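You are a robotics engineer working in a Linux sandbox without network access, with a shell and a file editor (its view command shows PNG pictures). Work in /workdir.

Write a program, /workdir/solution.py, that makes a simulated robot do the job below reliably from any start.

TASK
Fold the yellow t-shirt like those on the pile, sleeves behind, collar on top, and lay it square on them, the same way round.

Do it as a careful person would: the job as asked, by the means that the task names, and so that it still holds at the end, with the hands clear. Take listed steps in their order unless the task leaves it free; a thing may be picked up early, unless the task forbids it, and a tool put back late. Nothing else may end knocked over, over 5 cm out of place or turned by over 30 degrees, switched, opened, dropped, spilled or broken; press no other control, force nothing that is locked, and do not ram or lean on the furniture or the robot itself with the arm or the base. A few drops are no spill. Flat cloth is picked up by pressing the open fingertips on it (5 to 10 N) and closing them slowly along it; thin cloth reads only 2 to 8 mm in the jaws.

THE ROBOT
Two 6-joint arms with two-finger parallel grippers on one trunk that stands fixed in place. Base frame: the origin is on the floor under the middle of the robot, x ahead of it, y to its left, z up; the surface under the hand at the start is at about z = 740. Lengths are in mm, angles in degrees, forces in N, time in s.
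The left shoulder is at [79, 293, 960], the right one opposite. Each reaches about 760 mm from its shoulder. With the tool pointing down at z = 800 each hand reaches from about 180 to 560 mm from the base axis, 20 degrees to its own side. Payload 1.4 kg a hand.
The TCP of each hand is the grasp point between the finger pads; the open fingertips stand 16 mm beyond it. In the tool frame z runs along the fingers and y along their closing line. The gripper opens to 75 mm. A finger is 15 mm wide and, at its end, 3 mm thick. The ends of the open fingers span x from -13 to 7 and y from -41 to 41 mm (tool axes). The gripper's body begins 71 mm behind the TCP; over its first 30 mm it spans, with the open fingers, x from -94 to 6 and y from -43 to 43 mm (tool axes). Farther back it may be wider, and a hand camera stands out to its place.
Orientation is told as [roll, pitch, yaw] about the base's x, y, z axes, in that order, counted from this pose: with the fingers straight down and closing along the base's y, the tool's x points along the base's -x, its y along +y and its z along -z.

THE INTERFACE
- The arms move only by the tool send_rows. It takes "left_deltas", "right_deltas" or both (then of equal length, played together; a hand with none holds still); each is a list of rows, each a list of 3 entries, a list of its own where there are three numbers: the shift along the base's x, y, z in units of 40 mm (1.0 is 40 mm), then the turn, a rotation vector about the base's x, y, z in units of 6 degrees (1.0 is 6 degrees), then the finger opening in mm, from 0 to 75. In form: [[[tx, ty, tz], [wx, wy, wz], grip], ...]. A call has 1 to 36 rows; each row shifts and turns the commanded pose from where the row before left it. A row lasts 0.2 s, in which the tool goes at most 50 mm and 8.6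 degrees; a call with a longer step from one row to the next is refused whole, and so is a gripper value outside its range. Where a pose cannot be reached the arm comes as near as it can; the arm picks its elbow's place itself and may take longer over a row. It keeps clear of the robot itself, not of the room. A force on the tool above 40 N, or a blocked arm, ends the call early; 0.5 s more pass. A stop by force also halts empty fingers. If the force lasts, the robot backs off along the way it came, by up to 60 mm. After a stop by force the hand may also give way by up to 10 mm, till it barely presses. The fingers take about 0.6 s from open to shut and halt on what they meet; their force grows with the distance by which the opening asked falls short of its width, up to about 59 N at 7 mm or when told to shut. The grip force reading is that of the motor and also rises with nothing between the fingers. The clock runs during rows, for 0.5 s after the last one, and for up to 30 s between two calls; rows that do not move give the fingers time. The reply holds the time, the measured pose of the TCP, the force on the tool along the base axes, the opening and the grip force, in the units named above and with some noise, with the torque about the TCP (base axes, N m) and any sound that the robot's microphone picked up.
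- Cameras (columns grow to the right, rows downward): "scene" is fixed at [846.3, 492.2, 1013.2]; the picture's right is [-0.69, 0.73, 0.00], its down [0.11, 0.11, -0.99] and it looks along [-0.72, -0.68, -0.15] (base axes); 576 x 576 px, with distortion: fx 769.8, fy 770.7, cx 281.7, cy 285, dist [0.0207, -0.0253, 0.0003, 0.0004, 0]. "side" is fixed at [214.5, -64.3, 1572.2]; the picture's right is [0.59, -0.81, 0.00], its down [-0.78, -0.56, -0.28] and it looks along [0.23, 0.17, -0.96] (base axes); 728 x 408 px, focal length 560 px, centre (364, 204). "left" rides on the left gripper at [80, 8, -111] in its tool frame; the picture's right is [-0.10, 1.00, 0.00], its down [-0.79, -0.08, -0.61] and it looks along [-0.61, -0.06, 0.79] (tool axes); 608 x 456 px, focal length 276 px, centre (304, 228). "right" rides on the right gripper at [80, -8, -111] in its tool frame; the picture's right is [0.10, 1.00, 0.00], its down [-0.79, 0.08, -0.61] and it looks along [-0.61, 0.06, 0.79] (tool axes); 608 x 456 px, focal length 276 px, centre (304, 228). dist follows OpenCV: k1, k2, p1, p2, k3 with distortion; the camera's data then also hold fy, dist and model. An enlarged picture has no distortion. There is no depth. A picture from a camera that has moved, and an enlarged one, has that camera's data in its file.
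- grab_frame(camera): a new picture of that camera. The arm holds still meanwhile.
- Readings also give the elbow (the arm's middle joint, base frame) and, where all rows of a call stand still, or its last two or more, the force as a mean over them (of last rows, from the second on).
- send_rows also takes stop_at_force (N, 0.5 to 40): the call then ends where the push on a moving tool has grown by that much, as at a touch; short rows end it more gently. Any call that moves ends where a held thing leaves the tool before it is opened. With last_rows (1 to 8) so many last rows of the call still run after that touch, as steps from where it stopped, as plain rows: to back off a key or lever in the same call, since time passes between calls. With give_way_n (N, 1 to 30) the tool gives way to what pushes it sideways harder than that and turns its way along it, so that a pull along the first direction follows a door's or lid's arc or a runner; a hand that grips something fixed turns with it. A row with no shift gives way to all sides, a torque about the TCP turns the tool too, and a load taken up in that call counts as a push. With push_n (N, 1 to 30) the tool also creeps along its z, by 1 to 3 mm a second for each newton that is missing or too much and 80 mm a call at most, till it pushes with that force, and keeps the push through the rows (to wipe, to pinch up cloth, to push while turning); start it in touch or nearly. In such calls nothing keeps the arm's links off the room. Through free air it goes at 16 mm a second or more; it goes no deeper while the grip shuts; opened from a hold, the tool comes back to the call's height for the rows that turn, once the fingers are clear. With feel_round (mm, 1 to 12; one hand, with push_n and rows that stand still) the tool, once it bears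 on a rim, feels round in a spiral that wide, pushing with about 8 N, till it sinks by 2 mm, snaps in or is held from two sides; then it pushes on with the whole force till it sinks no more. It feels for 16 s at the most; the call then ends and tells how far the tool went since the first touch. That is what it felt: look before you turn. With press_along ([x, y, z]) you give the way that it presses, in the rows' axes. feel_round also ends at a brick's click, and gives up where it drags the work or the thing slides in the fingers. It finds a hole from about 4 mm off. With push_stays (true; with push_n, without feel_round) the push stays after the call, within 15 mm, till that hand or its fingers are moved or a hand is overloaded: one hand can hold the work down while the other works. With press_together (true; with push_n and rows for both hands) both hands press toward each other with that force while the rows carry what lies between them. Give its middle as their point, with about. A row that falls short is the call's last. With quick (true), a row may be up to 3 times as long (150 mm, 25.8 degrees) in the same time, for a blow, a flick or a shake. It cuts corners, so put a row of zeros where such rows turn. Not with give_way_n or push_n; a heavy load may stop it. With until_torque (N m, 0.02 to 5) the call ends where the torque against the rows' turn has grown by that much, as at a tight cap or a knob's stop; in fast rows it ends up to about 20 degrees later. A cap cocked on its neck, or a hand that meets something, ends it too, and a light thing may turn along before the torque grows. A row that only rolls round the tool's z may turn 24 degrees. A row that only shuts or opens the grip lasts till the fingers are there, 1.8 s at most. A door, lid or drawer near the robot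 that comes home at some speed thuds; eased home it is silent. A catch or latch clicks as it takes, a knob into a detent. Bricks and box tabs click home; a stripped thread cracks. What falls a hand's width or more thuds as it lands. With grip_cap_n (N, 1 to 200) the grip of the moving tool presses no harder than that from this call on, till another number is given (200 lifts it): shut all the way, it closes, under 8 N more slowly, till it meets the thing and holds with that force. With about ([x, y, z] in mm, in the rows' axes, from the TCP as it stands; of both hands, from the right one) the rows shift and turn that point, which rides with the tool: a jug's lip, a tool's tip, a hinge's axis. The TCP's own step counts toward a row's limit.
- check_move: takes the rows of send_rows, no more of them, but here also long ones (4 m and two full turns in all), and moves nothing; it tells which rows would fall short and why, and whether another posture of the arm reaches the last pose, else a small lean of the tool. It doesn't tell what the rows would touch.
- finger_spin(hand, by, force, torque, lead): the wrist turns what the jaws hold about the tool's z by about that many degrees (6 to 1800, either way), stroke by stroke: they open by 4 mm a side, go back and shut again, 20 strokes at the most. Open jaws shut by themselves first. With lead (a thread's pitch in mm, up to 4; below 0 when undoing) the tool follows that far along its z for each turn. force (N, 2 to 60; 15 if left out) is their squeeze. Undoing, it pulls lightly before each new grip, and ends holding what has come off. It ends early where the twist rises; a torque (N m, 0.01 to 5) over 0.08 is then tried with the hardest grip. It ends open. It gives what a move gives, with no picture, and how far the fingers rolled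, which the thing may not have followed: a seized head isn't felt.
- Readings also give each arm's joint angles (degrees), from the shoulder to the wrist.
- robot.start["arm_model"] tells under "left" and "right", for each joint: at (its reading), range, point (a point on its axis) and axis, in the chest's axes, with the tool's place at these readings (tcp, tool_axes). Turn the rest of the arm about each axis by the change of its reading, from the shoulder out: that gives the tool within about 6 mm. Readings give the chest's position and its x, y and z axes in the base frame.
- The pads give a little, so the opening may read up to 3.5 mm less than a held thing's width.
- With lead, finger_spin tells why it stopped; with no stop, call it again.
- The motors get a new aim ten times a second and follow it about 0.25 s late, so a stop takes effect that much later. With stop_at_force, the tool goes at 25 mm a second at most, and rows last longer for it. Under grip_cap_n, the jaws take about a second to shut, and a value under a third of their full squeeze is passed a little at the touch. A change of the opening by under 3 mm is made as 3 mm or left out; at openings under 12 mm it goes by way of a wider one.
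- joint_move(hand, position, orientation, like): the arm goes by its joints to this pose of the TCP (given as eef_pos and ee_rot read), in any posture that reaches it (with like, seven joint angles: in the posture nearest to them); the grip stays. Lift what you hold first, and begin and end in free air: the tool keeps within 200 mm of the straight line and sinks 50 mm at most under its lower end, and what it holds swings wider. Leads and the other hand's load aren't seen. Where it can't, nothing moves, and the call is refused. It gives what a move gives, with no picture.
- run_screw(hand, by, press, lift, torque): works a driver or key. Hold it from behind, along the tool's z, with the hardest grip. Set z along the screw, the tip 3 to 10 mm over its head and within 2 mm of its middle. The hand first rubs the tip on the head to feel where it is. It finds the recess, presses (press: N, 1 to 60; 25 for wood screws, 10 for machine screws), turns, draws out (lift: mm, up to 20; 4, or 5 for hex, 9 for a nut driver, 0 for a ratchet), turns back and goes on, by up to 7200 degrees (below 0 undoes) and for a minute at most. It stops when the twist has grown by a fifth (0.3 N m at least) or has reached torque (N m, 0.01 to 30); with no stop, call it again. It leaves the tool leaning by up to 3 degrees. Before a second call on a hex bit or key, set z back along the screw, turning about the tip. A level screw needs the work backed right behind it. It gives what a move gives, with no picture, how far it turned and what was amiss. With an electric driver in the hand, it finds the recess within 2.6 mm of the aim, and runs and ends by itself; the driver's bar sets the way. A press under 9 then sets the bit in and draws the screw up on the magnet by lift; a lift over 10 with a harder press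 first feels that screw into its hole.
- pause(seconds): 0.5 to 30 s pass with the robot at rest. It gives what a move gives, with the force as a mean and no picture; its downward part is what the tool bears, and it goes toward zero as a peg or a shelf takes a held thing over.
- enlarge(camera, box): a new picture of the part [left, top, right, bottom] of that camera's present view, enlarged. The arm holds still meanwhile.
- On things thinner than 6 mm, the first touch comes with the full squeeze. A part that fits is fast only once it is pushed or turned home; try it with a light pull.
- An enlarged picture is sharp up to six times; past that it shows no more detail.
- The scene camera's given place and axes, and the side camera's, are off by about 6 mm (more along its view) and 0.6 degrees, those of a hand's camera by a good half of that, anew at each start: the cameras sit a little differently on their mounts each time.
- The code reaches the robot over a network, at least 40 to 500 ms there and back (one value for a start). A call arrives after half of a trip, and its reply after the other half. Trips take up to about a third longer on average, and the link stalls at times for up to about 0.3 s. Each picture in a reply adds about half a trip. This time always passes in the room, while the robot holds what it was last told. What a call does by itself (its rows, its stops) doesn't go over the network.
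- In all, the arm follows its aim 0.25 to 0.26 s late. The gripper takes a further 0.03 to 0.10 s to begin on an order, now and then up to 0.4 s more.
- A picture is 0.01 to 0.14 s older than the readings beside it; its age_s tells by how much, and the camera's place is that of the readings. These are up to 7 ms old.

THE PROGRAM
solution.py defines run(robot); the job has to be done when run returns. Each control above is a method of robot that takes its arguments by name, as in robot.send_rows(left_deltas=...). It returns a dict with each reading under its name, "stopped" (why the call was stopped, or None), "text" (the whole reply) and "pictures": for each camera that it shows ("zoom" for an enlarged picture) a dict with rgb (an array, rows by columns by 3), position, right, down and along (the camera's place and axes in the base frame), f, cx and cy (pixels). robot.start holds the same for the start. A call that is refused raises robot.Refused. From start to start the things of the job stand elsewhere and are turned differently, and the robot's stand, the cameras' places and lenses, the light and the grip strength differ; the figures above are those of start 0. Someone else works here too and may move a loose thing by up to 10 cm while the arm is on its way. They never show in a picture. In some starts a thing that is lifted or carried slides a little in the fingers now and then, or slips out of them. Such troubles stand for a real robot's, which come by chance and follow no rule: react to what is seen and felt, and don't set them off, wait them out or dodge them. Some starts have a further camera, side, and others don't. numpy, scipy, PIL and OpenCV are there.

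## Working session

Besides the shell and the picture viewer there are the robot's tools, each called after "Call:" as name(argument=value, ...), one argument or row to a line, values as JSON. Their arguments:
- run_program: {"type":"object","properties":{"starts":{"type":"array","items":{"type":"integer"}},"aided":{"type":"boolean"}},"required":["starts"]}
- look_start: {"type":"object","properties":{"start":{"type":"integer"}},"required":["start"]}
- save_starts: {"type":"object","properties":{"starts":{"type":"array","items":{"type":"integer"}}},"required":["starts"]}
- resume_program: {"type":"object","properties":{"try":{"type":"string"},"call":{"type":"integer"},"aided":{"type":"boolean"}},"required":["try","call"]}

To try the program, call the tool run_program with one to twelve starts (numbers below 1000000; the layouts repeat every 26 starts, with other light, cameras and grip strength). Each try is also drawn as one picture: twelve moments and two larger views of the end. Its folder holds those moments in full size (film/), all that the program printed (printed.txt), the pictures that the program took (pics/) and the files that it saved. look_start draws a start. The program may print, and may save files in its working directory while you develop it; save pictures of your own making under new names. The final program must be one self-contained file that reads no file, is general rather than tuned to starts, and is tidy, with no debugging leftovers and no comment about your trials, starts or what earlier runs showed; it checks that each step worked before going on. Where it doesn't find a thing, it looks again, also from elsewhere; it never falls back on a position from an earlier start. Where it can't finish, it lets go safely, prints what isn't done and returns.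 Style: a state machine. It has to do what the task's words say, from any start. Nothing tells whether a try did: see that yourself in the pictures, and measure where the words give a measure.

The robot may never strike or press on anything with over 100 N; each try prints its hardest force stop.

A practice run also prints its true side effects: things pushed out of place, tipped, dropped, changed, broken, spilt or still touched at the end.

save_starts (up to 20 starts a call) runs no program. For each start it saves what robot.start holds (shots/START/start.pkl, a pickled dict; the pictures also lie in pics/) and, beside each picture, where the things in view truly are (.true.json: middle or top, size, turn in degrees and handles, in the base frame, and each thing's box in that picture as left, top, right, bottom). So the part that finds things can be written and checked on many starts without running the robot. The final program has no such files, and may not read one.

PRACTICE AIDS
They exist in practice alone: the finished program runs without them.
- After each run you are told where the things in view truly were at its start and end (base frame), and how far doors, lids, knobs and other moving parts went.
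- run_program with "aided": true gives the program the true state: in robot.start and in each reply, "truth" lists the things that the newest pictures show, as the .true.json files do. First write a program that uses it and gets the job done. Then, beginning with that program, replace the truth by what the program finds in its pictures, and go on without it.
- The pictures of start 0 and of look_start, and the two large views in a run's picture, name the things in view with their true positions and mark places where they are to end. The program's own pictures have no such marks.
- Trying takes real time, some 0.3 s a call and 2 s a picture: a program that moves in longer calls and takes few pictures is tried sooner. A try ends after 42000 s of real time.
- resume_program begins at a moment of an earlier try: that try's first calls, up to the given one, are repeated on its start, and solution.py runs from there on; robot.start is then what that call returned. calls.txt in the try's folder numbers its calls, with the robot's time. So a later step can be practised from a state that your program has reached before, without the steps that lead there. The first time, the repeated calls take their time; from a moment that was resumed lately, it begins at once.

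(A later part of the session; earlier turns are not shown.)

```bash
cd /workdir && sed -n 520,960p solution.py
```

```text
    for arm in {view.arm for view in views}:
        tones = np.concatenate([sample(view.yellow, view.project(points))[view.sees(points)]
                                for view in views if view.arm is arm])
        split = np.percentile(tones, (5, 95)).mean()
        bare = np.median(tones[tones <= split])
        arm.tones = bare, max(np.median(tones[tones >= split]), bare + 0.15)


class Plan:
    """The views merged into one picture of a level plane, seen from above."""
    CELL, X0, Y0, SHAPE = 2.5, 80.0, -820.0, (340, 580)

    def __init__(self, views, z=CLOTH):
        rows, columns = np.indices(self.SHAPE)
        self.points = np.stack([self.X0 + rows * self.CELL, self.Y0 + columns * self.CELL, np.full(self.SHAPE, z)], -1)
        total, cloth = np.zeros(self.SHAPE), np.zeros(self.SHAPE)
        for view in views:
            pixels, offset = view.project(self.points), self.points - view.place
            weight = sample(view.clear, pixels) * (offset @ view.axes[:, 2] > 30)
            weight = weight * (offset[..., 2] ** 2 / (offset ** 2).sum(-1)) ** 2
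            total += weight
            cloth += weight * np.clip(2.5 * (view.cloth(pixels) - IS_CLOTH) + 0.5, 0, 1)
        self.seen = total > 0.01
        self.cloth = cloth / np.maximum(total, 1e-6) * self.seen


def outline(pattern):
    """The closed outline of a shirt, in its own (u, v)."""
    return np.r_[pattern, pattern[::-1] * (1, -1)]


def outline_samples(pattern):
    """Points along the shirt's straight edges and their outward normals, in (u, v)."""
    def edges(corners):
        return list(zip(corners, np.roll(corners, -1, 0)))
    points, normals = [], []
    for (a, b), (nominal_a, nominal_b) in zip(edges(outline(pattern)), edges(outline(PATTERN))):
        length = np.linalg.norm(nominal_b - nominal_a)
        if min(nominal_a[0], nominal_b[0]) < PATTERN[-1, 0]:
            t = np.arange(7, length - 6, 7) / length
            points.append(a + t[:, None] * (b - a))
            normals.append(np.tile((b - a)[::-1] * (-1, 1) / np.linalg.norm(b - a), (len(t), 1)))
    return np.concatenate(points), np.concatenate(normals)


def match_pattern(plan):
    """The frame in which a flat shirt best covers the cloth seen, and how well (1 is exact)."""
    signed = cv2.resize(((2 * plan.cloth - 1) * plan.seen).astype(np.float32), None, fx=0.5, fy=0.5,
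                        interpolation=cv2.INTER_AREA)
    cell, half, best = 2 * plan.CELL, 80, (-np.inf, None)
    for angle in range(-180, 180, 4):
        corners = Frame(0, 0, angle).point(*(outline(PATTERN) - (220, 0)).T)
        body = np.zeros((2 * half + 1, 2 * half + 1), np.uint8)
        cv2.fillPoly(body, [np.round(corners[:, 1::-1] / cell + half).astype(np.int32)], 1)
        kernel = 2.0 * body - cv2.dilate(body, np.ones((13, 13), np.uint8))
        score = cv2.filter2D(signed, -1, kernel.astype(np.float32), borderType=cv2.BORDER_CONSTANT)
        row, column = np.unravel_index(score.argmax(), score.shape)
        if score[row, column] / np.abs(kernel).sum() > best[0]:
            middle = np.array([plan.X0 + row * cell, plan.Y0 + column * cell]) - 220 * heading(angle)[:2]
            best = score[row, column] / np.abs(kernel).sum(), Frame(*middle, angle)
    return best[1], best[0]


def fit_shirt(views, frame, pattern, calibrate):
    """Fit the flat shirt's frame to the views; with calibrate, also its pattern and the arms' errors.

    Gives the frame, the pattern and the share of the outline that was found where it should be."""
    arms = list(dict.fromkeys(view.arm for view in views)) if calibrate else []
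    state = np.r_[frame.origin[:2], frame.angle, np.zeros(11 * calibrate), *[arm.errors for arm in arms]]
    spread = np.r_[np.full(11 * calibrate, 1.5), np.tile(ERROR_SPREAD, len(arms))]

    def unpack(state):
        shape = PATTERN + np.r_[0, state[3:14]].reshape(-1, 2) if calibrate else pattern
        errors = {arm: state[14 + 15 * k:29 + 15 * k] for k, arm in enumerate(arms)}
        return Frame(*state[:3]), shape, errors

    def misses(state, matches):
        frame, shape, errors = unpack(state)
        points = frame.point(*outline_samples(shape)[0].T, CLOTH)
        parts = [((view.project(points[found], view.placed(errors[view.arm]) if calibrate else None) - pixels)
                  * across).sum(1) for view, (found, pixels, across) in zip(views, matches)]
        return np.concatenate(parts)

    for reach in (50, 35, 20, 10, 6) if calibrate else (25, 12, 6):
        frame, shape, _ = unpack(state)
        points, normals = outline_samples(shape)
        matches = [view.edges(frame.point(*points.T, CLOTH), frame.point(*normals.T, 0) - frame.origin, reach)
                   for view in views]
        if sum(len(found) for found, _, _ in matches) < 20:
            return frame, shape, 0.0
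        for _ in range(2):
            miss = misses(state, matches)
            jacobian = np.array([(misses(state + 0.01 * unit, matches) - miss) / 0.01 for unit in np.eye(len(state))]).T
            weight = 0.25 / (1 + (miss / (0.25 * reach)) ** 2)
            prior = np.r_[0.01, 0.01, 0.25, spread ** -2.0]
            state = state - np.linalg.solve(jacobian.T @ (jacobian * weight[:, None]) + np.diag(prior),
                                            jacobian.T @ (weight * miss) + prior * np.r_[0, 0, 0, state[3:]])
        for arm, errors in unpack(state)[2].items():
            arm.errors = errors
        for view in views:
            view.locate()
    frame, shape, _ = unpack(state)
    agreeing = np.concatenate([found for found, _, _ in matches])[np.abs(misses(state, matches)) < 3]
    return frame, shape, len(set(agreeing.tolist())) / len(points)


class Patch:
    """The footprint of a piece of cloth in a frame: what no view shows to be bare."""
    CELL = 2.0

    def __init__(self, views, frame, inside, z=CLOTH, span=((-100, 540), (-320, 320))):
        self.frame = frame
        self.us, self.vs = (np.arange(low, high + 1, self.CELL) for low, high in span)
        self.points = frame.point(*np.meshgrid(self.us, self.vs, indexing="ij"), z)
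        cloth, bare = np.any([view.shows(self.points) for view in views], 0)
        solid = cv2.morphologyEx((cloth & ~bare).astype(np.uint8), cv2.MORPH_OPEN, np.ones((3, 3), np.uint8))
        seed = (inside[1] - self.vs[0]) / self.CELL, (inside[0] - self.us[0]) / self.CELL
        contours = [c for c in cv2.findContours(solid, cv2.RETR_EXTERNAL, cv2.CHAIN_APPROX_NONE)[0]
                    if cv2.contourArea(c) > 1500]
        if not contours:
            raise Trouble("the shirt is not where it should be")
        contour = max(contours, key=lambda c: cv2.pointPolygonTest(c, seed, True))
        self.mask = cv2.drawContours(np.zeros_like(solid), [contour], 0, 1, -1).astype(bool)

    def missing(self, view):
        """The share of the footprint's rim that a later view finds bare. Print and glare amid cloth do not count."""
        depth = self.CELL * cv2.distanceTransform(self.mask.astype(np.uint8), cv2.DIST_L2, 3)
        cloth, other = view.shows(self.points * (1, 1, 0) + CLOTH * UP)
        rim, covered = (depth > 12) & (depth < 26) & (cloth | other), (cloth & self.mask).astype(np.uint8)
        if covered.any():
            cv2.fillConvexPoly(covered, cv2.convexHull(cv2.findNonZero(covered)), 1)
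        return (rim & (covered == 0)).sum() / max(rim.sum(), 1)

    def sides(self, first, last):
        """Rows of u, right edge and left edge, for u from first to last."""
        rows = np.flatnonzero((self.us >= first) & (self.us <= last) & self.mask.any(1))
        mask = self.mask[rows]
        return np.c_[self.us[rows], self.vs[mask.argmax(1)] - 1, self.vs[::-1][mask[:, ::-1].argmax(1)] + 1]

    def ends(self, first, last):
        """Rows of v, near edge and far edge, for v from first to last."""
        columns = np.flatnonzero((self.vs >= first) & (self.vs <= last) & self.mask.any(0))
        mask = self.mask[:, columns]
        return np.c_[self.vs[columns], self.us[mask.argmax(0)] - 1, self.us[::-1][mask[::-1].argmax(0)] + 1]

    def box(self):
        """The middle of the smallest rectangle round the footprint, and the heading of one of its sides."""
        rows, columns = np.nonzero(self.mask)
        middle, _, angle = cv2.minAreaRect(np.float32(np.c_[self.us[rows], self.vs[columns]]))
        return self.frame.point(*middle), self.frame.angle + angle

    def collar(self):
        """The far end taken as a collar: u of its tips, and its likeness.

        The likeness is by how much a collar fits the end better than a straight edge does."""
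        def misfit(v, end):
            line = np.polyfit(v, end, 1)
            return np.abs(end - np.polyval(line, v)).mean(), line[1]
        far = np.median(self.ends(-np.inf, np.inf)[:, 2])
        middle = np.median(self.sides(far - 90, far - 40)[:, 1:].mean(1))
        fits = []
        for centre in middle + np.arange(-25, 26):
            v, _, end = self.ends(centre - 74, centre + 74).T
            if len(v) > 60:
                miss, tips = misfit(v - centre, end - np.interp(np.abs(v - centre), *COLLAR_LINE.T))
                fits.append((miss, tips, misfit(v - centre, end)[0] - miss))
        return min(fits)[1:] if fits else (far, -np.inf)


class Folded:
    """A shirt folded to an oblong. Its frame is at the middle of the near end and heads for the far one."""

    def __init__(self, views, middle, angle, z, half_length=200):
        span = (-half_length, half_length), (-220, 220)
        for _ in range(2):
            patch = Patch(views, Frame(*middle[:2], angle), (0, 0), z, span)
            near, far = np.median(patch.ends(-np.inf, np.inf)[:, 1:], 0)
            if far - near < 110:
                raise Trouble("the shirt does not look folded")
            u, right, left = patch.sides(near + 20, far - 35).T
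            slope, offset = np.polyfit(u, (right + left) / 2, 1)
            v, end, _ = patch.ends(offset + slope * near - 60, offset + slope * near + 60).T
            share = 150.0 ** 2 / (150.0 ** 2 + (far - near) ** 2)       # a short oblong also goes by its end
            middle = patch.frame.point((near + far) / 2, offset + slope * (near + far) / 2)
            angle += np.degrees(np.arctan((1 - share) * slope - share * np.polyfit(v, end, 1)[0]))
        self.frame = Frame(*(middle + (np.median(end) - (near + far) / 2) * heading(angle))[:2], wrap(angle))
        self.patch = Patch(views, self.frame, (100, 0), z, ((-60, 2 * half_length), span[1]))
        self.length, self.likeness = self.patch.collar()
        self.width = float(np.median(left - right))

    def middle(self):
        return self.frame.point(self.length / 2, 0)


def lower_length(views, frame):
    """From the hem to the fold, while a strip is being laid over itself.

    Each hand sees its own side. Glare can only shorten a measure, so the longer one counts for more."""
    us, lengths = np.arange(-50.0, 320.0), []
    for view in views:
        cloth, _ = view.shows(frame.point(*np.meshgrid(us, view.arm.side * np.arange(10, 71, 4)), PACKAGE))
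        cloth = cv2.morphologyEx(cloth.astype(np.uint8), cv2.MORPH_OPEN, np.ones((1, 9), np.uint8))
        lengths.append(np.median(us[::-1][cloth[:, ::-1].argmax(1)]) - np.median(us[cloth.argmax(1)]))
    return max(np.mean(lengths), max(lengths) - 5)


def sight_print(view, near):
    """The direction in which a view shows the round blue print of a shirt's front near a point, or None."""
    def grown(cells):
        return cv2.dilate(disc, np.ones((2 * cells + 1,) * 2, np.uint8))
    steps = np.arange(-150, 151, 1.5)
    points = Frame(*near[:2], 0).point(*np.meshgrid(steps, steps, indexing="ij"), near[2])
    seen, cloth = view.sees(points), view.cloth(view.project(points))
    blue = seen & (cloth < -0.4)
    for contour in cv2.findContours(blue.astype(np.uint8), cv2.RETR_LIST, cv2.CHAIN_APPROX_NONE)[0]:
        disc = cv2.drawContours(np.zeros(blue.shape, np.uint8), [cv2.convexHull(contour)], 0, 1, -1)
        if not 800 < disc.sum() < 4000:
            continue
        if seen[grown(4) > disc].mean() > 0.97 and (cloth[grown(9) > grown(5)] > IS_CLOTH).mean() > 0.7:
            ray = points[disc > 0].mean(0) - view.place
            return ray / np.linalg.norm(ray)
    return None


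def find_print(views, near):
    """Where the print near a point is; None unless two views show all of it."""
    sights = [(view.place, sight_print(view, near)) for view in views]
    sights = [(place, np.eye(3) - np.outer(ray, ray)) for place, ray in sights if ray is not None]
    if len(sights) < 2:
        return None
    return np.linalg.solve(sum(across for _, across in sights), sum(across @ place for place, across in sights))


def find_pile(views):
    """About where the pile is, from the cloth round its print; None if no view shows it."""
    plan = Plan(views, TABLE + 55)
    radius = np.hypot(*(np.indices((61, 61)) - 30)) * plan.CELL
    ring, disc = (np.float32(part) / part.sum() for part in ((radius > 42) & (radius < 72), radius < 26))
    score = np.minimum(cv2.filter2D(np.float32(plan.cloth), -1, ring),
                       cv2.filter2D(np.float32(plan.seen * (1 - plan.cloth)), -1, disc))
    return plan.points[np.unravel_index(score.argmax(), score.shape)] if score.max() > 0.78 else None


def measure_folded(views, near, z, expected=None):
    """The folded shirt near a point. Its collar tells its heading; one that is expected is favoured."""
    def merit(folded):
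        surprise = 0 if expected is None else abs(wrap(folded.frame.angle - expected))
        return folded.likeness + (folded.length - folded.width - surprise) / 30
    middle, angle = Patch(views, Frame(*near[:2], 0), (0, 0), z, ((-200, 200),) * 2).box()
    return max((Folded(views, middle, angle + quarter, z) for quarter in (0, 90, 180, 270)), key=merit)


# ---------------------------------------------------------------- looking

def shoot(rig, arms):
    """A view by each of the arms. A picture is older than its readings, so the soft joints first come to rest."""
    rig.take(rig.robot.pause(seconds=0.5))
    return [View(rig, arm, rig.robot.grab_frame(camera=arm.name)["pictures"][arm.name]) for arm in arms]


def look(rig, *stations):
    views = []
    for station in stations:
        rig.travel(station)
        views += shoot(rig, station)
    return views


def mirrored(rig, tip, yaw=0.0, pitch=0.0, middle=0.0):
    """A pose for the left hand and its mirror image for the right, fingers shut."""
    return {arm: Pose((tip[0], middle + arm.side * tip[1], tip[2]), attitude(0, pitch, arm.side * yaw), 0)
            for arm in rig.arms}


def vantage(arm, target, yaw, distance):
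    """A pose whose camera has the target in the part of its picture that the fingers leave free."""
    across = heading(bearing(target - arm.points[0]) + 90)
    for lean in sorted(range(-20, 55, 5), key=abs):
        axes = turn(across, -lean) @ attitude(0, 0, yaw)
        camera = target - distance * (turn(axes[:, 1], -20) @ axes[:, 2])
        pose = Pose(camera - axes @ CAMERA, axes, 0)
        if arm.solve(pose, arm.zero, margin=6) is not None:
            return pose
    raise Trouble(f"the {arm.name} camera cannot be brought over {np.round(target)}")


def look_across(rig, middle):
    """Views of cloth in front of the robot, by both hands from its two sides."""
    x, y = np.clip(middle[:2], (340, -60), (445, 60))
    return look(rig, *[mirrored(rig, (x + step, 115, 935), -90, -18, y) for step in (-35, 35)])


def look_round(rig, arm, middle):
    """Views of a folded shirt by one hand, from above its two sides."""
    out = bearing(middle - arm.points[0])
    first = 1 if wrap(bearing(-arm.goal.axes[:, 0]) - out) > 0 else -1
    stations = [{arm: vantage(arm, middle + step * heading(out), out + 80 * side, 330)}
                for side, step in ((first, -35), (first, 35), (-first, 35), (-first, -35))]
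    other = rig.other(arm)
    if np.linalg.norm(other.goal.tip - rig.rest(other).tip) > 20:
        rig.travel({other: rig.rest(other), **stations[0]})
    return look(rig, *stations)


def doubt(rig, patch):
    """Ask for a new look at a shirt that seems to have moved, unless such a look has found it at this very place."""
    middle = patch.points[patch.mask].mean(0)
    if rig.doubted is None or np.linalg.norm(middle - rig.doubted) > 10:
        rig.doubted = middle
        raise Trouble("the shirt does not seem to be where it was")


def confirm(rig, arms, patch):
    """From just above the shirt, make sure that it still lies where it was measured. Gives the views."""
    views = shoot(rig, arms)
    if any(patch.missing(view) > 0.18 for view in views):
        doubt(rig, patch)
    return views


# ---------------------------------------------------------------- handling cloth

FRONT = 204.0                                   # a low camera nearer than this meets the robot's mount
HOLDS = np.array([(45, 125), (45, -125), (365, 135), (365, -135)])      # places to press on a flat shirt
HEM_CORNER, SLEEVE_END = (4, 171), (301, 239)   # where a flat shirt's side is pinched
BOTH_PLIES = 1.25                               # the jaws' least opening on a shirt's front and back together
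HEM_ROLLS = (25, 45)                            # the hand rolls the hem over, from the pinch to laying it down
ARC_STEPS, ARC_LOOK = 22, 17                    # the steps of the collar's arc, and those up to a look at the fold
BEND = 10                                       # the length of cloth that the round of the collar's fold takes up
TAUT, ROLL_ON = 20, 6                           # the pull that lays the collar flat, and how far it rolls the fold on
COLLAR_WIPE = 25                                # how far the fingers stroke the shoulders as they let go
JAWS, BEFORE, UNDER = 50, 22, 15                # scooping an edge: the opening, the finger's way outside and under it
ALL_PLIES = (6.0, 5.5, 4.5)                     # the jaws' least opening on a folded shirt, try by try
BALANCE = 0.49                                  # the share of its length at which a folded shirt hangs level
# The hand's way over the pile, as (distance short of the place, height above the pile, lean of the tool).
ONTO_PILE = ((201, 25, 35), (131, 55, 25), (94, 88, 18), (56, 120, 12), (27, 88, 12), (3, 53, 14), (-14, 22, 18))


def touch(rig, poses, force):
    """Set the fingertips down on the poses from above and press with the force."""
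    rig.go({arm: pose.but(22 * UP) for arm, pose in poses.items()})
    rig.settle(poses)
    rig.follow({arm: [pose.but(height * UP) for height in (18, 13, 9, 5, 2)]
                + [pose.but(press=share * force) for share in (0.2, 0.5, 0.8, 1)] for arm, pose in poses.items()})
    for _ in range(4):
        rise = {arm: arm.pose().tip[2] - arm.goal.tip[2] for arm in poses}
        off = [arm for arm in poses if abs(rise[arm]) > 1.5]
        if not off:
            return
        rig.follow({arm: [arm.goal.but(rise[arm] * UP)] for arm in off})


def press_along(rig, paths, force):
    """From above the paths' beginnings: press on the cloth, move it along them and lift off."""
    touch(rig, {arm: path[0] for arm, path in paths.items()}, force)
    rig.follow({arm: [pose.but((arm.goal.tip[2] - path[0].tip[2]) * UP, press=force) for pose in path[1:]]
                for arm, path in paths.items()})
    rig.carry({arm: [arm.goal.but(height * UP, press=0) for height in (0, 8, 25, 55)] for arm in paths})


def hold_pairs(start, end):
    """Pairs of holds for sliding a flat shirt, those first that pull the cloth rather than push it."""
    grid = np.stack(np.meshgrid(np.arange(10, 440, 20.0), np.arange(-250, 251, 20.0)), -1).reshape(-1, 2)
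    cloth = grid[[cv2.pointPolygonTest(np.float32(outline(PATTERN)), point, False) > 0 for point in grid.tolist()]]
    drag = start.local(end.point(*cloth.T)) - cloth
    drag /= np.linalg.norm(drag, axis=1)[:, None] + 1e-6
    centre = cloth.mean(0)
    load = np.r_[drag.mean(0), ((cloth - centre) * drag[:, ::-1]).mean(0) @ (1, -1)]

    def pushing(pair):
        a, b = pair - centre
        forces = np.linalg.lstsq([[1, 0, 1, 0], [0, 1, 0, 1], [-a[1], a[0], -b[1], b[0]]], load, rcond=None)[0]
        apart = (a - b) / np.linalg.norm(a - b)
        return min(sum(1.3 * np.linalg.norm(force) - force @ arm / np.linalg.norm(arm)
                       for force, arm in ((forces[:2] + t * apart, a), (forces[2:] - t * apart, b)))
                   for t in np.linspace(-0.5, 1, 16))
    return sorted(HOLDS[[(0, 1), (2, 3), (2, 1), (0, 3), (2, 0), (1, 3)]], key=pushing)


def slide(rig, start, end, pairs):
    """Slide the shirt from one frame to another, each hand pressing on it, with the first pair in reach."""
    count = int(np.linalg.norm(start.point(*HOLDS.T) - end.point(*HOLDS.T), axis=1).max() / 12) + 2
    shift, spin = end.origin - start.origin, wrap(end.angle - start.angle)
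    frames = [Frame(*(start.origin + t * shift)[:2], start.angle + t * spin) for t in np.r_[0, ease(count)]]

    def path(arm, hold, other, yaw, lean):
        taut = 3 * (hold - other) / np.linalg.norm(hold - other)
        tips = [frame.point(*(hold + taut * min(1, k / 3)), CLOTH) for k, frame in enumerate(frames)]
        if hold[0] < PATTERN[1, 0]:
            axes = [attitude(0, -lean, -arm.side * yaw)] * len(tips)
        else:
            axes = arm.leans([tip + 60 * UP for tip in tips], bearing(tips[-1] - arm.points[0]))
        return [Pose(tip, tool, 0) for tip, tool in zip(tips, axes)]

    for left, right in pairs:
        for posture in ((80, 30), (80, 40), (0, -8), (45, 0)):
            try:
                paths = {rig.left: path(rig.left, left, right, *posture),
                         rig.right: path(rig.right, right, left, *posture)}
            except Trouble:
                continue
            above = {arm: poses[0].but(60 * UP) for arm, poses in paths.items()}
            if rig.allows({arm: [above[arm]] + [pose.but(-5 * UP, press=4) for pose in poses] + [poses[-1].but(50 * UP)]
                           for arm, poses in paths.items()}) and rig.tries(above):
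                press_along(rig, paths, 4)
                return
    raise Trouble("the hands do not reach the shirt")


def shove(rig, arm, patch, start, end, spin):
    """Move a folded shirt under the two open fingertips, from start to end, and turn it on the way."""
    first, last = (bearing(point - arm.points[0]) for point in (start, end))
    count = int(max(abs(spin) / 6, np.linalg.norm(end - start) / 12)) + 2
    turned, shares = spin + np.clip(spin, -4.5, 4.5), np.r_[0, ease(count)]      # the cloth follows a little late
    yaws = ((first + last - turned) / 2 if abs(spin) > 30 else last - turned) + shares * turned
    tips = [np.r_[(start + t * (end - start))[:2], TABLE + 8] for t in shares]
    path = [Pose(tip, tool, 75) for tip, tool in zip(tips, arm.leans(tips, yaws))]
    rig.travel({arm: path[0].but(85 * UP, grip=0)})
    confirm(rig, [arm], patch)
    rig.follow({arm: [arm.goal.but(grip=75)]})
    press_along(rig, {arm: path}, 3)


def closing_line(pose, toward):
    """The direction along the jaws' closing line that points most nearly the given way."""
    return pose.axes[:, 1] * np.sign(pose.axes[:, 1] @ toward)


def astride(arm, edge, inward):
    """Open jaws across a flat edge: one finger bears on the table just outside it, the other on the cloth."""
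    opening = 33
    tip = edge + heading(inward) * opening / 2
    axes = arm.leans([tip - 8 * UP, tip + 30 * UP] * 2, wrap(2 * (inward - 90)) / 2, -6)[1]
    return Pose(tip, turn(heading(inward + 90), -2.5) @ axes, opening)


def pinch(rig, grips):
    """Pinch up cloth, for {arm: (pose, inward)}: the inner finger stays and the outer one closes on it."""
    for _ in range(3):
        touch(rig, {arm: pose for arm, (pose, _) in grips.items()}, 6)
        rig.follow({arm: [arm.goal.but(shut / 2 * closing_line(pose, heading(inward)), grip=pose.grip - shut)
```

```bash
cd /workdir && sed -n 960,1487p solution.py
```

```text
        rig.follow({arm: [arm.goal.but(shut / 2 * closing_line(pose, heading(inward)), grip=pose.grip - shut)
                          for shut in pose.grip * np.arange(1, 9) / 8] for arm, (pose, inward) in grips.items()})
        grips = {arm: (pose.but((-3 if arm.holds() else 9) * heading(inward)), inward)
                 for arm, (pose, inward) in grips.items() if arm.gap < BOTH_PLIES}
        if not grips:
            return
        rig.follow({arm: [arm.goal.but(height * UP, grip=pose.grip, press=0) for height in (3, 6, 15, 22)]
                    for arm, (pose, _) in grips.items()})
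    raise Trouble("the fingers do not get hold of the cloth")


def letting_go(pose, toward, wipe):
    """Open the jaws in a direction, wipe the pinched curl flat that way, and draw the hand back."""
    line = closing_line(pose, toward)
    path = [pose.but(k / 2 * line * (1, 1, 0) + abs(k / 2 * line[2]) * UP, grip=k, press=0) for k in (12, 18, 24)]
    level = line * (1, 1, 0) / np.linalg.norm(line[:2])
    path += [path[-1].but(t * wipe * level) for t in (0.2, 0.4, 0.6, 0.8, 1.0)]
    return path + [path[-1].but(k * (0.6 * UP - 0.5 * pose.axes[:, 2])) for k in (10, 28, 50)]


def carry_over(rig, paths, toward, steps=slice(None)):
    """Carry pinched cloth along the paths, or these steps of them. If a hand loses it, the other lays it back."""
    try:
        rig.follow({arm: path[steps] for arm, path in paths.items()})
    except Trouble:
        reached = [np.argmin([np.linalg.norm(pose.tip - arm.goal.tip) for pose in path])
                   for arm, path in paths.items() if arm.holds()]
        if reached:
            rig.follow({arm: [pose.but(8 * UP) for pose in path[min(reached)::-1]] for arm, path in paths.items()})
            rig.carry({arm: letting_go(arm.goal, -toward, 20) for arm in paths})
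        raise


def take_side(rig, arm, frame, side, edge, pattern):
    """Pinch the shirt's side at edge, a (u, distance from the middle). Gives the frame as this hand finds it.

    With a pattern, the shirt is flat here and the hand's camera checks its place from close by."""
    point, other = frame.point(edge[0], side * edge[1], CLOTH), rig.other(arm)
    aside = {} if other.holds() else {other: Pose((400, other.side * 330, 900), attitude(), 0)}
    slants = frame.angle - side * np.array([59, 52, 44, 34, 24])
    for inward in slants:
        pose = astride(arm, point, inward)
        if (pose.tip + pose.axes @ CAMERA)[0] > FRONT or inward == slants[-1]:
            rig.travel({arm: pose.but(55 * UP, grip=0), **aside})
            if rig.allows({arm: [pose, pose.but(-5 * UP - 6 * frame.u, press=6)]}):
                break
    shift = np.zeros(3)
    if pattern is not None:
        found, _, share = fit_shirt(shoot(rig, [arm]), frame, pattern, False)
        if share > 0.08:
            shift = found.point(edge[0], side * edge[1], CLOTH) - point
        elif not other.holds():
            raise Trouble("the shirt does not seem to be where it was")
    pinch(rig, {arm: (pose.but(shift), inward)})
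    return Frame(*(frame.origin + shift)[:2], frame.angle)


def flap_path(arm, frame, side, line, yaw, rolls, height, haste):
    """The arc on which a hand lays the cloth that it holds over a line, given as a distance from the middle.

    With haste above 1 the hand turns to its last yaw early, which keeps it farther from the other hand."""
    u, v = frame.local(arm.goal.tip) * (1, side)
    flap, shares = max(v - line, 15), ease(16)
    along, up = np.cos(np.pi * shares), np.sin(np.pi * shares)
    across = v + flap * (along - 1 - 0.15 * up) + 22 * shares        # with slack for the round of the fold
    heights = arm.goal.tip[2] + (0.8 * flap + 8) * up + height * shares
    tips = [frame.point(u, side * offset, z) for offset, z in zip(across, heights)]
    first = bearing(turn(frame.u, -side * rolls[0]) @ arm.goal.axes[:, 1]) - 90
    axes = arm.leans(tips, first + np.minimum(haste * shares, 1) * wrap(frame.angle - side * yaw - first))
    return arm.within_reach([Pose(tip, turn(frame.u, side * np.interp(t, (0, 1), rolls)) @ tool, 0)
                             for t, tip, tool in zip(shares, tips, axes)])


def fold_side(rig, frame, side, hem, sleeve, lines, layer, pattern=None):
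    """Fold one side in, by its hem, its sleeve or both; lines are the fold's distances from the middle there."""
    across, beside = (rig.right, rig.left) if side > 0 else (rig.left, rig.right)
    flaps = {}
    if hem is not None:
        found = take_side(rig, across, frame, side, hem, pattern)
        rig.go({across: across.goal.but(3 * UP, press=0, axes=turn(frame.u, side * HEM_ROLLS[0]) @ across.goal.axes)})
        if not across.holds():
            raise Trouble("the hem has slipped from the fingers")
        flaps[across] = found, side, lines[0], 10, HEM_ROLLS, 5
    if sleeve is not None:
        found = take_side(rig, beside, frame, side, sleeve, pattern)
        flaps[beside] = found, side, lines[1], 30, (0, 0), 16 + 8 * layer
    for haste in (1, 1.6, 2.6):
        paths = {arm: flap_path(arm, *flap, haste) for arm, flap in flaps.items()}
        if rig.allows({arm: [pose.but((arm is across) * 8 * frame.u) for pose in path] for arm, path in paths.items()}):
            break
    carry_over(rig, paths, -side * frame.v)
    rig.carry({arm: letting_go(arm.goal, -side * frame.v, 38 if arm is beside else 0) for arm in paths})
    rig.carry(rig.route({arm: arm.goal.but(arm.side * 70 * frame.v + 20 * UP) for arm in paths}))


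def collar_path(arm, held, strip, length, pull, sideways, lean, roll):
    """The way of a hand that holds a shoulder: up, over and down at a slant, so that the strip rolls over itself.

    Once the fold has formed, the last steps go farther by the pull, which takes the slack out of the upper half."""
    frame, path = strip.frame, []
    first, v = frame.local(held.tip)
    last = Pose(0, turn(frame.v, -roll) @ attitude(0, -lean, frame.angle - arm.side * 80), 0)
    foot = strip.length - 2 * length + 39 - roll - lean        # where the falling leg would meet the table
    half = (first - foot) / 2
    for t, pulled in zip(ease(ARC_STEPS), np.interp(range(ARC_STEPS), (ARC_LOOK - 1, ARC_STEPS - 1), (0, pull))):
        u = first + t * (foot + 26 - first)
        height = np.hypot(half, 60) - np.hypot(u - foot - half, 60)
        tip = frame.point(u - pulled, v + arm.side * min(8 * t, 2) + t * sideways, held.tip[2] + height)
        path.append(Pose(tip, held.toward(last, t).axes, 0))
    return arm.within_reach(path)


def collar_paths(rig, held, strip, *shape):
    """The ways of both hands, leaning so that they keep clear of each other and of the robot."""
    frame, lean, roll = strip.frame, 27, 8
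    for _ in range(6):
        paths = {arm: collar_path(arm, pose, strip, *shape, lean, roll) for arm, pose in held.items()}
        wholes = {arm: path + letting_go(path[-1], -frame.u, COLLAR_WIPE) for arm, path in paths.items()}
        hindrance = rig.hindrance({arm: [pose.but(-3 * arm.side * frame.v) for pose in wholes[arm]] for arm in held})
        if not hindrance:
            break
        lean, roll = (lean + 4, roll) if "other arm" in hindrance else (lean, roll - 4)
    return paths


def take_shoulders(rig, strip, right, left):
    """Pinch the strip by its two far corners, next to its right and left edge."""
    frame, grips = strip.frame, {}
    for arm, v in ((rig.left, left - 12), (rig.right, right + 12)):
        edge = frame.point(np.median(strip.patch.ends(v - 7, v + 7)[:, 2]), v, CLOTH)
        inward = frame.angle - arm.side * 135
        grips[arm] = astride(arm, edge - 5 * heading(inward), inward), inward
    rig.travel({arm: pose.but(45 * UP, grip=0) for arm, (pose, _) in grips.items()})
    confirm(rig, rig.arms, strip.patch)
    rig.follow({arm: [arm.goal.but(grip=pose.grip)] for arm, (pose, _) in grips.items()})
    pinch(rig, grips)


def fold_collar(rig, strip, length, side):
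    """Lay the shoulders on the hem, their spare width to one side, so that the shirt ends as long as asked.

    Before they come down, the hands look where the fold has formed, and so how much slack there is to take out."""
    frame, zones = strip.frame, ((15, 70), (strip.length - 65, strip.length - 35))
    hem, shoulders = (np.median(strip.patch.sides(*zone)[:, 1:], 0) for zone in zones)
    sideways = np.mean(hem - shoulders) + side * np.clip((np.ptp(shoulders) - np.ptp(hem)) / 2, 3, 11)
    take_shoulders(rig, strip, *shoulders)
    held, wanted = {arm: arm.goal for arm in rig.arms}, length - ROLL_ON
    carry_over(rig, collar_paths(rig, held, strip, wanted, TAUT, sideways), -frame.u, slice(ARC_LOOK))
    formed = strip.length - BEND - lower_length(shoot(rig, rig.arms), frame)
    pull = TAUT + 2 * np.clip(formed - wanted, 0, 8)
    carry_over(rig, collar_paths(rig, held, strip, wanted, pull, sideways), -frame.u, slice(ARC_LOOK, None))
    rig.carry({arm: letting_go(arm.goal, -frame.u, COLLAR_WIPE) for arm in rig.arms})


def leaning(arm, frame, tip, pitch, lean):
    """A pose at the tip that leans across the frame toward the other arm, and how much of that lean is out of reach."""
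    for lack in range(0, 61, 3):
        pose = Pose(tip, turn(frame.u, arm.side * (lack - lean)) @ attitude(0, -pitch, frame.angle), 0)
        if arm.solve(pose, arm.zero, margin=6) is not None:
            break
    return pose, lack


def lower_finger(pose):
    return pose.tip - pose.grip / 2 * closing_line(pose, UP)


def skim(rig, arm, way, length):
    """From a touch of the table, move the lower fingertip along it, so lightly that it does not stick."""
    start = lower_finger(arm.pose())
    rig.follow({arm: [arm.goal.but((arm.pose().tip[2] + 1 - arm.goal.tip[2]) * UP, press=0)]})
    for done, aim in zip((0, 0.3, 0.55, 1, 1), (0.3, 0.55, 1, 1, 1)):
        moved = lower_finger(arm.pose()) - start
        stuck = moved @ way < done * length - 6
        if done == 1 and not stuck:
            break
        rise = 2.5 if stuck else np.clip(1 - moved[2], -4, 0)
        rig.go({arm: arm.goal.but((aim - done) * length * way + rise * UP)}, speed=5)


def scoop(rig, arm, pose, way):
    """Slip the lower finger under the edge of a folded shirt and shut the jaws on it.

    The upper finger comes straight down, so that it does not shift the top layer against the others."""
    touch(rig, {arm: pose}, 2)
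    if arm.pose().tip[2] > pose.tip[2] + 12:
        raise Trouble("the finger does not get down beside the shirt")
    skim(rig, arm, way, BEFORE + UNDER)
    dive = JAWS / 2 * closing_line(pose, UP) * (1, 1, -1)
    rig.follow({arm: [arm.goal.but(t * (dive + 8 * t * UP), grip=(1 - t) * JAWS) for t in np.arange(1, 9) / 8]})


def put_back(rig, arm, pose, way):
    """Lay a scooped edge down again, open the jaws upward and draw the lower finger out."""
    rig.go({arm: pose.but(3 * UP)}, speed=10)
    rig.follow({arm: [arm.goal.but(k / 2 * closing_line(pose, UP), grip=k) for k in (14, 22, 30)]})
    rig.carry(rig.route({arm: arm.goal.but(15 * UP - 45 * way)}, speed=10))


def smooth_out(rig, arm, outward):
    """Open the jaws outward and stroke the edge that they held flat, with the inner finger."""
    def dip(pose):                              # of that finger's lowest corner, however the tool has to tip
        return pose.grip / 2 * closing_line(pose, outward)[2] + FINGER / 2 * abs(pose.axes[2, 0])
    line = closing_line(arm.goal, outward) * (1, 1, 0) + 0.25 * UP
    path = [arm.goal.but(k / 2 * line, grip=k) for k in (14, 22, 30)]
    path += [path[-1].but(t * (45 * outward - 5 * UP)) for t in np.arange(1, 7) / 6]
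    path += [path[-1].but(k * (UP + 0.4 * outward)) for k in (8, 20, 38, 60)]
    rig.carry({arm: [pose.but(dip(tipped) * UP) for pose, tipped in zip(path, arm.within_reach(path))]})


def draw_onto(rig, arm, package, pile, top, thickness):
    """Take the folded shirt by the side next to the pile, draw it up over the pile and lay it down.

    The shirt always trails at a slant: hanging, it would fall open, and flat, it would drag the pile along."""
    def stations(u, v, pitch):
        u += (pile.length - package.length) / 2
        return [leaning(arm, pile.frame, pile.frame.point(u, v - side * short, top + height), pitch, lean)
                for short, height, lean in ONTO_PILE]

    def near_edge(patch):
        return np.median(patch.sides(along - 15, along + 15)[:, 2 if side > 0 else 1])
    side, frame, along = arm.side, package.frame, BALANCE * package.length
    edge, way = near_edge(package.patch), -side * frame.v
    room = abs(pile.frame.local(frame.point(along, edge))[1]) - pile.width / 2 - BEFORE
    lean = min(58, np.degrees(np.arctan2(room, top - TABLE + 25)))
    for pitch in range(0, 41, 5):
        pose, lack = leaning(arm, frame, frame.point(along, edge, TABLE + 20), pitch, lean)
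        if lack < 4 and max(lack for _, lack in stations(along + 8, side * 60, pitch)) < 10:
            break
    beside = frame.point(along, edge + side * BEFORE, TABLE + 2)
    pose = Pose(beside + JAWS / 2 * closing_line(pose, UP), pose.axes, JAWS)
    rig.travel({arm: pose.but(70 * UP, grip=0)})
    if not abs(near_edge(Patch(confirm(rig, [arm], package.patch), frame, (along, 0), CLOTH)) - edge) < 20:
        doubt(rig, package.patch)
    scoop(rig, arm, pose, way)
    shut, (u, v) = arm.goal, frame.local(arm.pose().tip)
    rig.carry(rig.route({arm: leaning(arm, frame, frame.point(u, v + side * 10, TABLE + 58), pitch, 48)[0]}, speed=10))
    if arm.gap < thickness:
        put_back(rig, arm, shut, way)
        raise Trouble("the jaws do not hold all layers of the shirt")
    rig.carry(rig.route(*[{arm: pose} for pose, _ in stations(u, v, pitch)], speed=16))
    smooth_out(rig, arm, side * pile.frame.v)


# ---------------------------------------------------------------- the job

TWIRL_REACH = 440.0                             # an upright hand turns freely within this radius
STAGE = 355.0                                   # the folded shirt waits this far beside the pile
FLAT_HEM, STRIP_HEM = 287.0, 248.0              # how far ahead the hem lies for folding the sides and the collar
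TAPER = np.array([-8.0, 2.0])                   # a folded side against the pile's edge, at the hem and at the sleeve
DROOP = 12.0                                    # the length that is lost where the collar sinks over the hem
NEAT = 25.0                                     # how far size and edges may be from those of the pile
MOST_VISITS, MOST_TROUBLES = 12, 3              # of one state


class Job:
    """The state machine. Each state looks or acts and returns the next one; None ends the job."""

    def __init__(self, robot):
        self.rig = Rig(robot)
        self.visits, self.troubles = Counter(), Counter()
        self.frame = self.pattern = None        # the shirt while it lies open
        self.pile = self.top = self.arm = None  # the pile, the print on its top and the arm next to it
        self.sides = []                         # the sides that are still to be folded in
        self.strip = self.package = None        # the shirt with its sides in, and fully folded
        self.middle = self.angle = None         # where the folded shirt is expected
        self.views = []
        self.undone = "the shirt is not folded"

    def run(self):
        state = self.find_shirt
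        while state is not None:
            name = state.__name__
            self.visits[name] += 1
            try:
                if self.visits[name] > MOST_VISITS:
                    raise Trouble("it does not get better")
                state = state()
            except Exception as trouble:       # also a refused call, or a measure with nothing to go on
                print(f"Trouble in {name}: {trouble}")
                self.troubles[name] += 1
                self.rig.withdraw()
                state = self.second_look(state) if self.troubles[name] < MOST_TROUBLES else None
        print(f"Not done: {self.undone}." if self.undone else "The shirt lies folded on the pile.")

    def second_look(self, state):
        """The state to go on with after trouble: the one that looks at what the troubled one works on."""
        return {self.centre_shirt: self.check_flat, self.fold_side: self.check_side, self.draw_in: self.check_strip,
                self.fold_collar: self.check_strip, self.line_up: self.check_package,
                self.lay_on: self.draw_back}.get(state, state)

    def find_shirt(self):
        """Find the open shirt, and calibrate the arms and their cameras on its outline."""
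        rig, wider = self.rig, 35 * self.troubles["find_shirt"]
        self.views = look(rig, *[mirrored(rig, (x, y + wider, z), yaw, pitch) for x, y, z, yaw, pitch in (
            (330, 165, 975, 0, 0), (400, 210, 955, -75, 0), (500, 170, 915, -30, -10),
            (330, 150, 885, 30, 0), (270, 150, 865, 0, 0))])
        balance(self.views)
        frame, likeness = match_pattern(Plan(self.views))
        if likeness < 0.55:
            raise Trouble("no open shirt is in sight")
        self.frame, self.pattern, share = fit_shirt(self.views, frame, PATTERN, True)
        for arm in rig.arms:
            arm.goal = arm.pose().but(grip=0)
        if share < 0.6:
            raise Trouble("the shirt's outline does not show")
        return self.find_pile if self.pile is None else self.centre_shirt

    def find_pile(self):
        """Find the pile in the views so far, or else by looking outward on both sides."""
        again = self.troubles["find_pile"]
        near = None if again else find_pile(self.views)
        if near is None:
            self.views = look(self.rig, *[
                {arm: vantage(arm, np.array([x, arm.side * y, TABLE + 60]), arm.side * (yaw - 30 * again), 330)
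                 for arm in self.rig.arms} for x, y, yaw in ((450, 400, 0), (400, 580, 45), (560, 560, 45))])
            near = find_pile(self.views)
        if near is None:
            raise Trouble("no pile is in sight")
        self.arm = self.rig.left if near[1] > 0 else self.rig.right
        self.measure_pile(near)
        self.sides = [self.arm.side, -self.arm.side]
        self.rig.travel({self.arm: self.rig.rest(self.arm)})
        return self.centre_shirt

    def measure_pile(self, near):
        views = look_round(self.rig, self.arm, np.r_[near[:2], TABLE + 62])
        mark = find_print(views, np.r_[near[:2], TABLE + 62])
        if mark is None:
            raise Trouble("the top of the pile does not show")
        pile = measure_folded(views, mark, mark[2] - 5)
        if pile.likeness < 0:
            raise Trouble("the collar on the pile does not show")
        self.pile, self.top = pile, mark

    def room(self, frame):
        """How much farther than needed the pile is from a flat shirt and from the fingers that pinch it."""
        pile, flip = self.pile, (1, self.arm.side)

        def distance(points):
            offset = pile.frame.local(frame.point(*(points * flip).T)) - (pile.length / 2 - 8, 0)
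            return np.linalg.norm(np.maximum(np.abs(offset) - (pile.length / 2, pile.width / 2), 0), axis=1).min()
        return min(distance(np.array([HEM_CORNER, SLEEVE_END])) - 30, distance(outline_samples(self.pattern)[0]) - 8)

    def centre_shirt(self):
        """Slide the shirt to where both hands reach its sides, with its sleeve clear of the pile."""
        away = -self.arm.side
        places = [Frame(FLAT_HEM, away * y, away * angle) for y, angle in ((8, 0), (16, 0), (18, 2), (20, 4), (22, 6))]
        wanted = next((frame for frame in places if self.room(frame) > 6), places[-1])
        along, across = np.abs(wanted.local(self.frame.origin))
        there = along < 15 and across < 22 and abs(wrap(self.frame.angle - wanted.angle)) < 4.5
        if there and self.room(self.frame) > min(self.room(wanted) - 10, 0) or self.visits["centre_shirt"] > 3:
            return self.fold_side
        slide(self.rig, self.frame, wanted, hold_pairs(self.frame, wanted))
        self.frame = wanted
        return self.check_flat

    def check_flat(self):
        """See where the open shirt has got to."""
        views = look_across(self.rig, self.frame.point(220, 0))
        self.frame, _, share = fit_shirt(views, match_pattern(Plan(views))[0], self.pattern, False)
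        return self.centre_shirt if share > 0.5 else self.find_shirt

    def fold_lines(self, side):
        """The fold's distances from the middle at the hem and at the sleeve, for the width of the pile.

        The hem is made a little narrower, so that the shoulders will cover it."""
        half = self.pile.width / 2 + TAPER
        if side != self.arm.side:
            patch = Patch(self.views, self.frame, (200, 0))
            folded = [np.median(np.abs(patch.sides(*zone)[:, 1 if side > 0 else 2])) for zone in ((15, 90), (290, 370))]
            half -= 0.5 * np.clip(folded - half, -20, 20)
        return half + (-3, 17 if side == self.arm.side else 19)

    def fold_side(self):
        """Fold the next side in, with its sleeve, onto the shirt's back."""
        side, layer = self.sides[0], 2 - len(self.sides)
        fold_side(self.rig, self.frame, side, HEM_CORNER, SLEEVE_END, self.fold_lines(side), layer, self.pattern)
        return self.check_side

    def check_side(self):
        """Look at the side in hand: fold it again if it is flat, tuck in what sticks out, or go on."""
        side, layer = self.sides[0], 2 - len(self.sides)
        self.views = look_across(self.rig, self.frame.point(220, 0))
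        frame, _, share = fit_shirt(self.views, self.frame, self.pattern, False)
        if share > 0.3:
            self.frame = frame
        elif layer == 0:
            return self.find_shirt
        u, right, left = Patch(self.views, self.frame, (200, 0)).sides(8, 420).T
        out = left if side > 0 else -right
        if out[u < 60].max(initial=0) > PATTERN[0, 1] - 12 and out.max() > PATTERN[3, 1] - 25:
            return self.fold_side
        loose = []
        for zone in (u < 150, u > 200):
            farthest = out[zone].max(initial=0)
            places = u[zone & (out > farthest - 8)]
            loose.append((places[len(places) // 4], farthest + 3) if farthest > self.pile.width / 2 + 32 else None)
        if any(loose) and self.visits["tuck", side] < 2:
            self.visits["tuck", side] += 1
            fold_side(self.rig, self.frame, side, *loose, self.fold_lines(side), 1)
            return self.check_side
        self.sides.pop(0)
        if self.sides:
            return self.fold_side
        self.strip = Folded(self.views, self.frame.point(220, 0), self.frame.angle, CLOTH, 300)
        return self.draw_in

    def draw_in(self):
        """Draw the strip nearer, so that the hands reach its shoulders."""
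        frame = self.strip.frame
        hem, collar = frame.origin[1], frame.point(self.strip.length, 0)[1]
        if abs(collar) < 22 and abs(frame.angle) < 3.5:
            wanted, holds = Frame(STRIP_HEM, np.clip(hem, -15, 15), frame.angle), [(60, 60), (60, -60)]
        else:
            wanted, holds = Frame(STRIP_HEM, 0, 0), [(320, 0), (60, 0)][::1 if collar > 0 else -1]
        slide(self.rig, frame, wanted, [np.array(holds)])
        self.frame = wanted
        return self.check_strip

    def check_strip(self):
        """Measure the strip; if its collar is already folded over, go on to that."""
        self.views = look_across(self.rig, self.frame.point(220, 0))
        self.strip = Folded(self.views, self.frame.point(220, 0), self.frame.angle, CLOTH, 300)
        if self.strip.length < 1.5 * self.pile.length:
            self.middle, self.angle = self.frame.point(self.pile.length / 2 - 15, 0), self.frame.angle + 180
            return self.check_package
        self.frame = self.strip.frame
        return self.fold_collar

    def fold_collar(self):
        """Fold the strip to the length of the pile, with its layers flush on the side by which it will be taken."""
        fold_collar(self.rig, self.strip, self.pile.length + DROOP, self.arm.side)
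        self.middle, self.angle = self.frame.point(self.pile.length / 2 - 15, 0), self.frame.angle + 180
        return self.check_package

    def check_package(self):
        """Measure the folded shirt; if it is still a strip, go back to that."""
        middle = np.r_[self.middle[:2], PACKAGE + 12]
        views = look_round(self.rig, self.arm, middle)
        self.package = package = measure_folded(views, middle, PACKAGE, self.angle)
        if package.length > 1.5 * self.pile.length:
            return self.check_strip
        mark = find_print(views, np.r_[package.middle()[:2], PACKAGE + 12])
        if mark is not None:                    # a collar that has curled back falls open when the shirt is lifted
            beyond_print = self.pile.length - self.pile.frame.local(self.top)[0] - DROOP / 2
            package.length = max(package.length, package.frame.local(mark)[0] + beyond_print)
        self.middle, self.angle = package.middle(), package.frame.angle
        self.undone = "the folded shirt is not on the pile"
        return self.line_up

    def stage(self):
        """The place beside the pile from which the folded shirt is drawn onto it."""
        place = self.pile.frame.point(self.pile.length / 2, -self.arm.side * STAGE)
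        too_far = np.clip(np.linalg.norm((place - self.arm.points[0])[:2]) - 520, 0, 50)
        return place + (max(305 - place[0], 0) - too_far) * self.pile.frame.u

    def line_up(self):
        """Turn the folded shirt the same way round as the pile and bring it beside it."""
        arm, place = self.arm, self.stage()
        spin = wrap(self.pile.frame.angle - self.angle)
        along, across = np.abs(self.pile.frame.local(place) - self.pile.frame.local(self.middle))
        patience = 1 + 0.5 * max(self.visits["line_up"] - 3, 0)
        if abs(spin) < 9 * patience and along < 25 * patience and across < 28 * patience:
            return self.check_pile
        if abs(spin) > 30:
            offset = (place - arm.points[0]) * (1, 1, 0)
            place = place - offset * max(1 - TWIRL_REACH / np.linalg.norm(offset), 0)
            swing = bearing(offset) - bearing(self.middle - arm.points[0])
            spin = swing + wrap(spin - swing)
        shove(self.rig, arm, self.package.patch, self.middle, place, spin)
        self.middle, self.angle = place, self.pile.frame.angle
        return self.check_package

    def check_pile(self):
        """Make sure that the pile is still where it was."""
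        before = self.pile
        self.measure_pile(before.middle())
        shift = np.linalg.norm(self.pile.middle() - before.middle())
        spin = wrap(self.pile.frame.angle - before.frame.angle)
        return self.check_package if shift > 12 or abs(spin) > 5 else self.lay_on

    def lay_on(self):
        """Lay the folded shirt on the pile."""
        draw_onto(self.rig, self.arm, self.package, self.pile, self.top[2], ALL_PLIES[self.troubles["lay_on"]])
        return self.inspect

    def draw_back(self):
        """Find a shirt that has not got onto the pile, and draw it clear by the side that lies on the table."""
        pile, away = self.pile, -self.arm.side
        between = pile.length / 2, away * (STAGE - 80)
        views = look_round(self.rig, self.arm, pile.frame.point(*between, PACKAGE + 12))
        beside = sorted((away * (pile.width / 2 + 25), away * (STAGE + 200)))
        patch = Patch(views, pile.frame, between, PACKAGE, ((-100, pile.length + 100), beside))
        u, right, left = np.median(patch.sides(-np.inf, np.inf), 0)
        middle = (left if away > 0 else right) - away * self.package.width / 2
        if abs(middle) < STAGE - 60:
            hold = away * (self.package.width / 2 - 55)
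            start, end = pile.frame.point(u, middle + hold), pile.frame.point(u, away * STAGE + hold)
            shove(self.rig, self.arm, patch, start, end, 0)
            middle = away * STAGE
        self.middle = pile.frame.point(u, middle)
        return self.check_package

    def inspect(self):
        """See that the shirt lies on top, with its print over that of the pile and its edges on the pile's."""
        pile, middle = self.pile, np.r_[self.pile.middle()[:2], self.top[2] + 22]
        views = look_round(self.rig, self.arm, middle)
        patch = Patch(views, pile.frame, (110, 0), self.top[2] + 8, ((-120, 340), (-220, 220)))
        right, left = np.median(patch.sides(20, pile.length - 45)[:, 1:], 0) * (-1, 1) - pile.width / 2
        near, far = -np.median(patch.ends(-60, 60)[:, 1]), patch.collar()[0] - pile.length
        mark = find_print(views, middle)
        if max(right, left) > 80 or (mark is not None and mark[2] < self.top[2] + 12):
            return self.draw_back
        if mark is None or max(right, left, near, far, *np.abs(mark - self.top)[:2]) > NEAT:
            self.undone = "the folded shirt does not lie square on the pile"
        elif max(abs(self.package.length - pile.length), abs(self.package.width - pile.width)) > NEAT:
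            self.undone = "the shirt on the pile is not folded to the size of the others"
        else:
            self.undone = None
        return self.finish

    def finish(self):
        self.rig.travel({arm: self.rig.rest(arm) for arm in self.rig.arms})


def run(robot):
    Job(robot).run()
```

```bash
cd /workdir && cat dev/meas.py && ls runs | tail -30
```

```text
"""meas.py RUN [starts]: measure a clean run from its recorded pictures (needs shots/START)"""
import sys,json; sys.path.insert(0,'/workdir/dev')
from sheet import *
from multiprocessing import Pool
def one(d):
    n=d.split('start')[1]; st=pickle.load(open('/workdir/shots/%s/start.pkl'%n,'rb')); rig=Rig(FakeRobot(st)); mount={}
    for a in rig.arms:
        v=View(rig,a,st['pictures'][a.name]); mount[a]=v.mount_place,v.mount_axes
    def load(p):
        a=getattr(rig,p[:-4].split('_')[-1]); j=json.load(open(p[:-4]+'.json')); j['rgb']=cv2.imread(p)[...,::-1].copy()
        tool=Rotation.from_matrix(np.array([j['right'],j['down'],j['along']]).T@mount[a][1].T).as_matrix(); tcp=np.array(j['position'])-tool@mount[a][0]
        e=a.errors; a.errors=np.zeros(15); q=a.solve(Pose(tcp+tool@TIP,tool,0),a.zero,margin=-3); a.errors=e; a.q=q
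        return a,j
    P=[p for p in sorted(glob.glob(d+'/pics/*.png')) if '/000_' not in p]; V=[]
    for k in range(0,10,2):
        L=[load(p) for p in P[k:k+2]]; V+=[View(rig,a,j) for a,j in L]
    balance(V); fit_shirt(V,match_pattern(Plan(V))[0],PATTERN,True)
    rig.left.q=rig.left.solve(rig.rest(rig.left),rig.left.zero)
    get=lambda ps:[View(rig,*load(p)) for p in ps]
    E,B,K=get(P[-4:]),get(P[-9:-5]),get(P[-13:-9])
    near=find_pile(E); mark=find_print(B,np.r_[near[:2],802]); pile=measure_folded(B,mark,mark[2]-5)
    m=np.r_[pile.frame.point(pile.length/2,STAGE)[:2],PACKAGE+12]; pk=measure_folded(K,m,PACKAGE,pile.frame.angle)
    patch=Patch(E,pile.frame,(110,0),mark[2]+8,((-120,340),(-220,220)))
    s=patch.sides(-np.inf,np.inf); e=patch.ends(-np.inf,np.inf); b=pile.patch.sides(-np.inf,np.inf); c=pile.patch.ends(-np.inf,np.inf)
    over=[c[:,1].min()-e[:,1].min(),e[:,2].max()-c[:,2].max(),b[:,1].min()-s[:,1].min(),s[:,2].max()-b[:,2].max()]
    pr=find_print(E,np.r_[pile.middle()[:2],mark[2]+22]); off=None if pr is None else np.r_[pile.frame.local(pr)-pile.frame.local(mark),pr[2]-mark[2]].round().astype(int)
    f=Frame(*pile.middle()[:2],pile.frame.angle); us=np.arange(150,-150,-.75); vs=np.arange(140,-140,-.75)
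    Q=f.point(*np.meshgrid(us,vs,indexing='ij'),mark[2]+22); im=tot=0
    for v in E:
        px=v.project(Q); w=(sample(v.clear,px)>.99)*np.exp(-np.abs(f.local(v.place)[1]-vs)[None]/4-abs(f.local(v.place)[0])/8)
        im=im+w[...,None]*sample(v.rgb,px); tot=tot+w
    im=np.ascontiguousarray((im/np.maximum(tot,1e-200)[...,None]).astype(np.uint8)[...,::-1])
    for g,col in ((0,(0,0,255)),(25,(255,0,0))):
        h,w=(pile.length/2+g)/.75,(pile.width/2+g)/.75; cv2.rectangle(im,(int(140/.75-w),int(200-h)),(int(140/.75+w),int(200+h)),col,1)
    return '%s pile %.0fx%.0f folded %.0fx%.0f | beyond pile (near far right left) %s | print off %s'%(n,pile.length,pile.width,pk.length,pk.width,np.round(over).astype(int),off),label(im,n)
if __name__=='__main__':
    R=Pool(4).map(one,dirs(sys.argv[1],sys.argv[2:])); ims=[r[1] for r in R]
    for r in R: print(r[0])
    cv2.imwrite('/workdir/dev/v.jpg',grid([ims[k:k+4] for k in range(0,len(ims),4)]),[cv2.IMWRITE_JPEG_QUALITY,88])
069_start3023
071_start3020
072_start3022
073_start2998
074_start2997
075_start3006
076_start3024
076_start3025
076_start3026
076_start3027
076_start3028
076_start3029
076_start3030
076_start3031
076_start3032
076_start3033
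076_start3034
076_start3035
078_start3050
078_start3051
078_start3052
078_start3053
078_start3054
078_start3055
078_start3056
078_start3057
078_start3058
078_start3059
078_start3060
078_start3061
```

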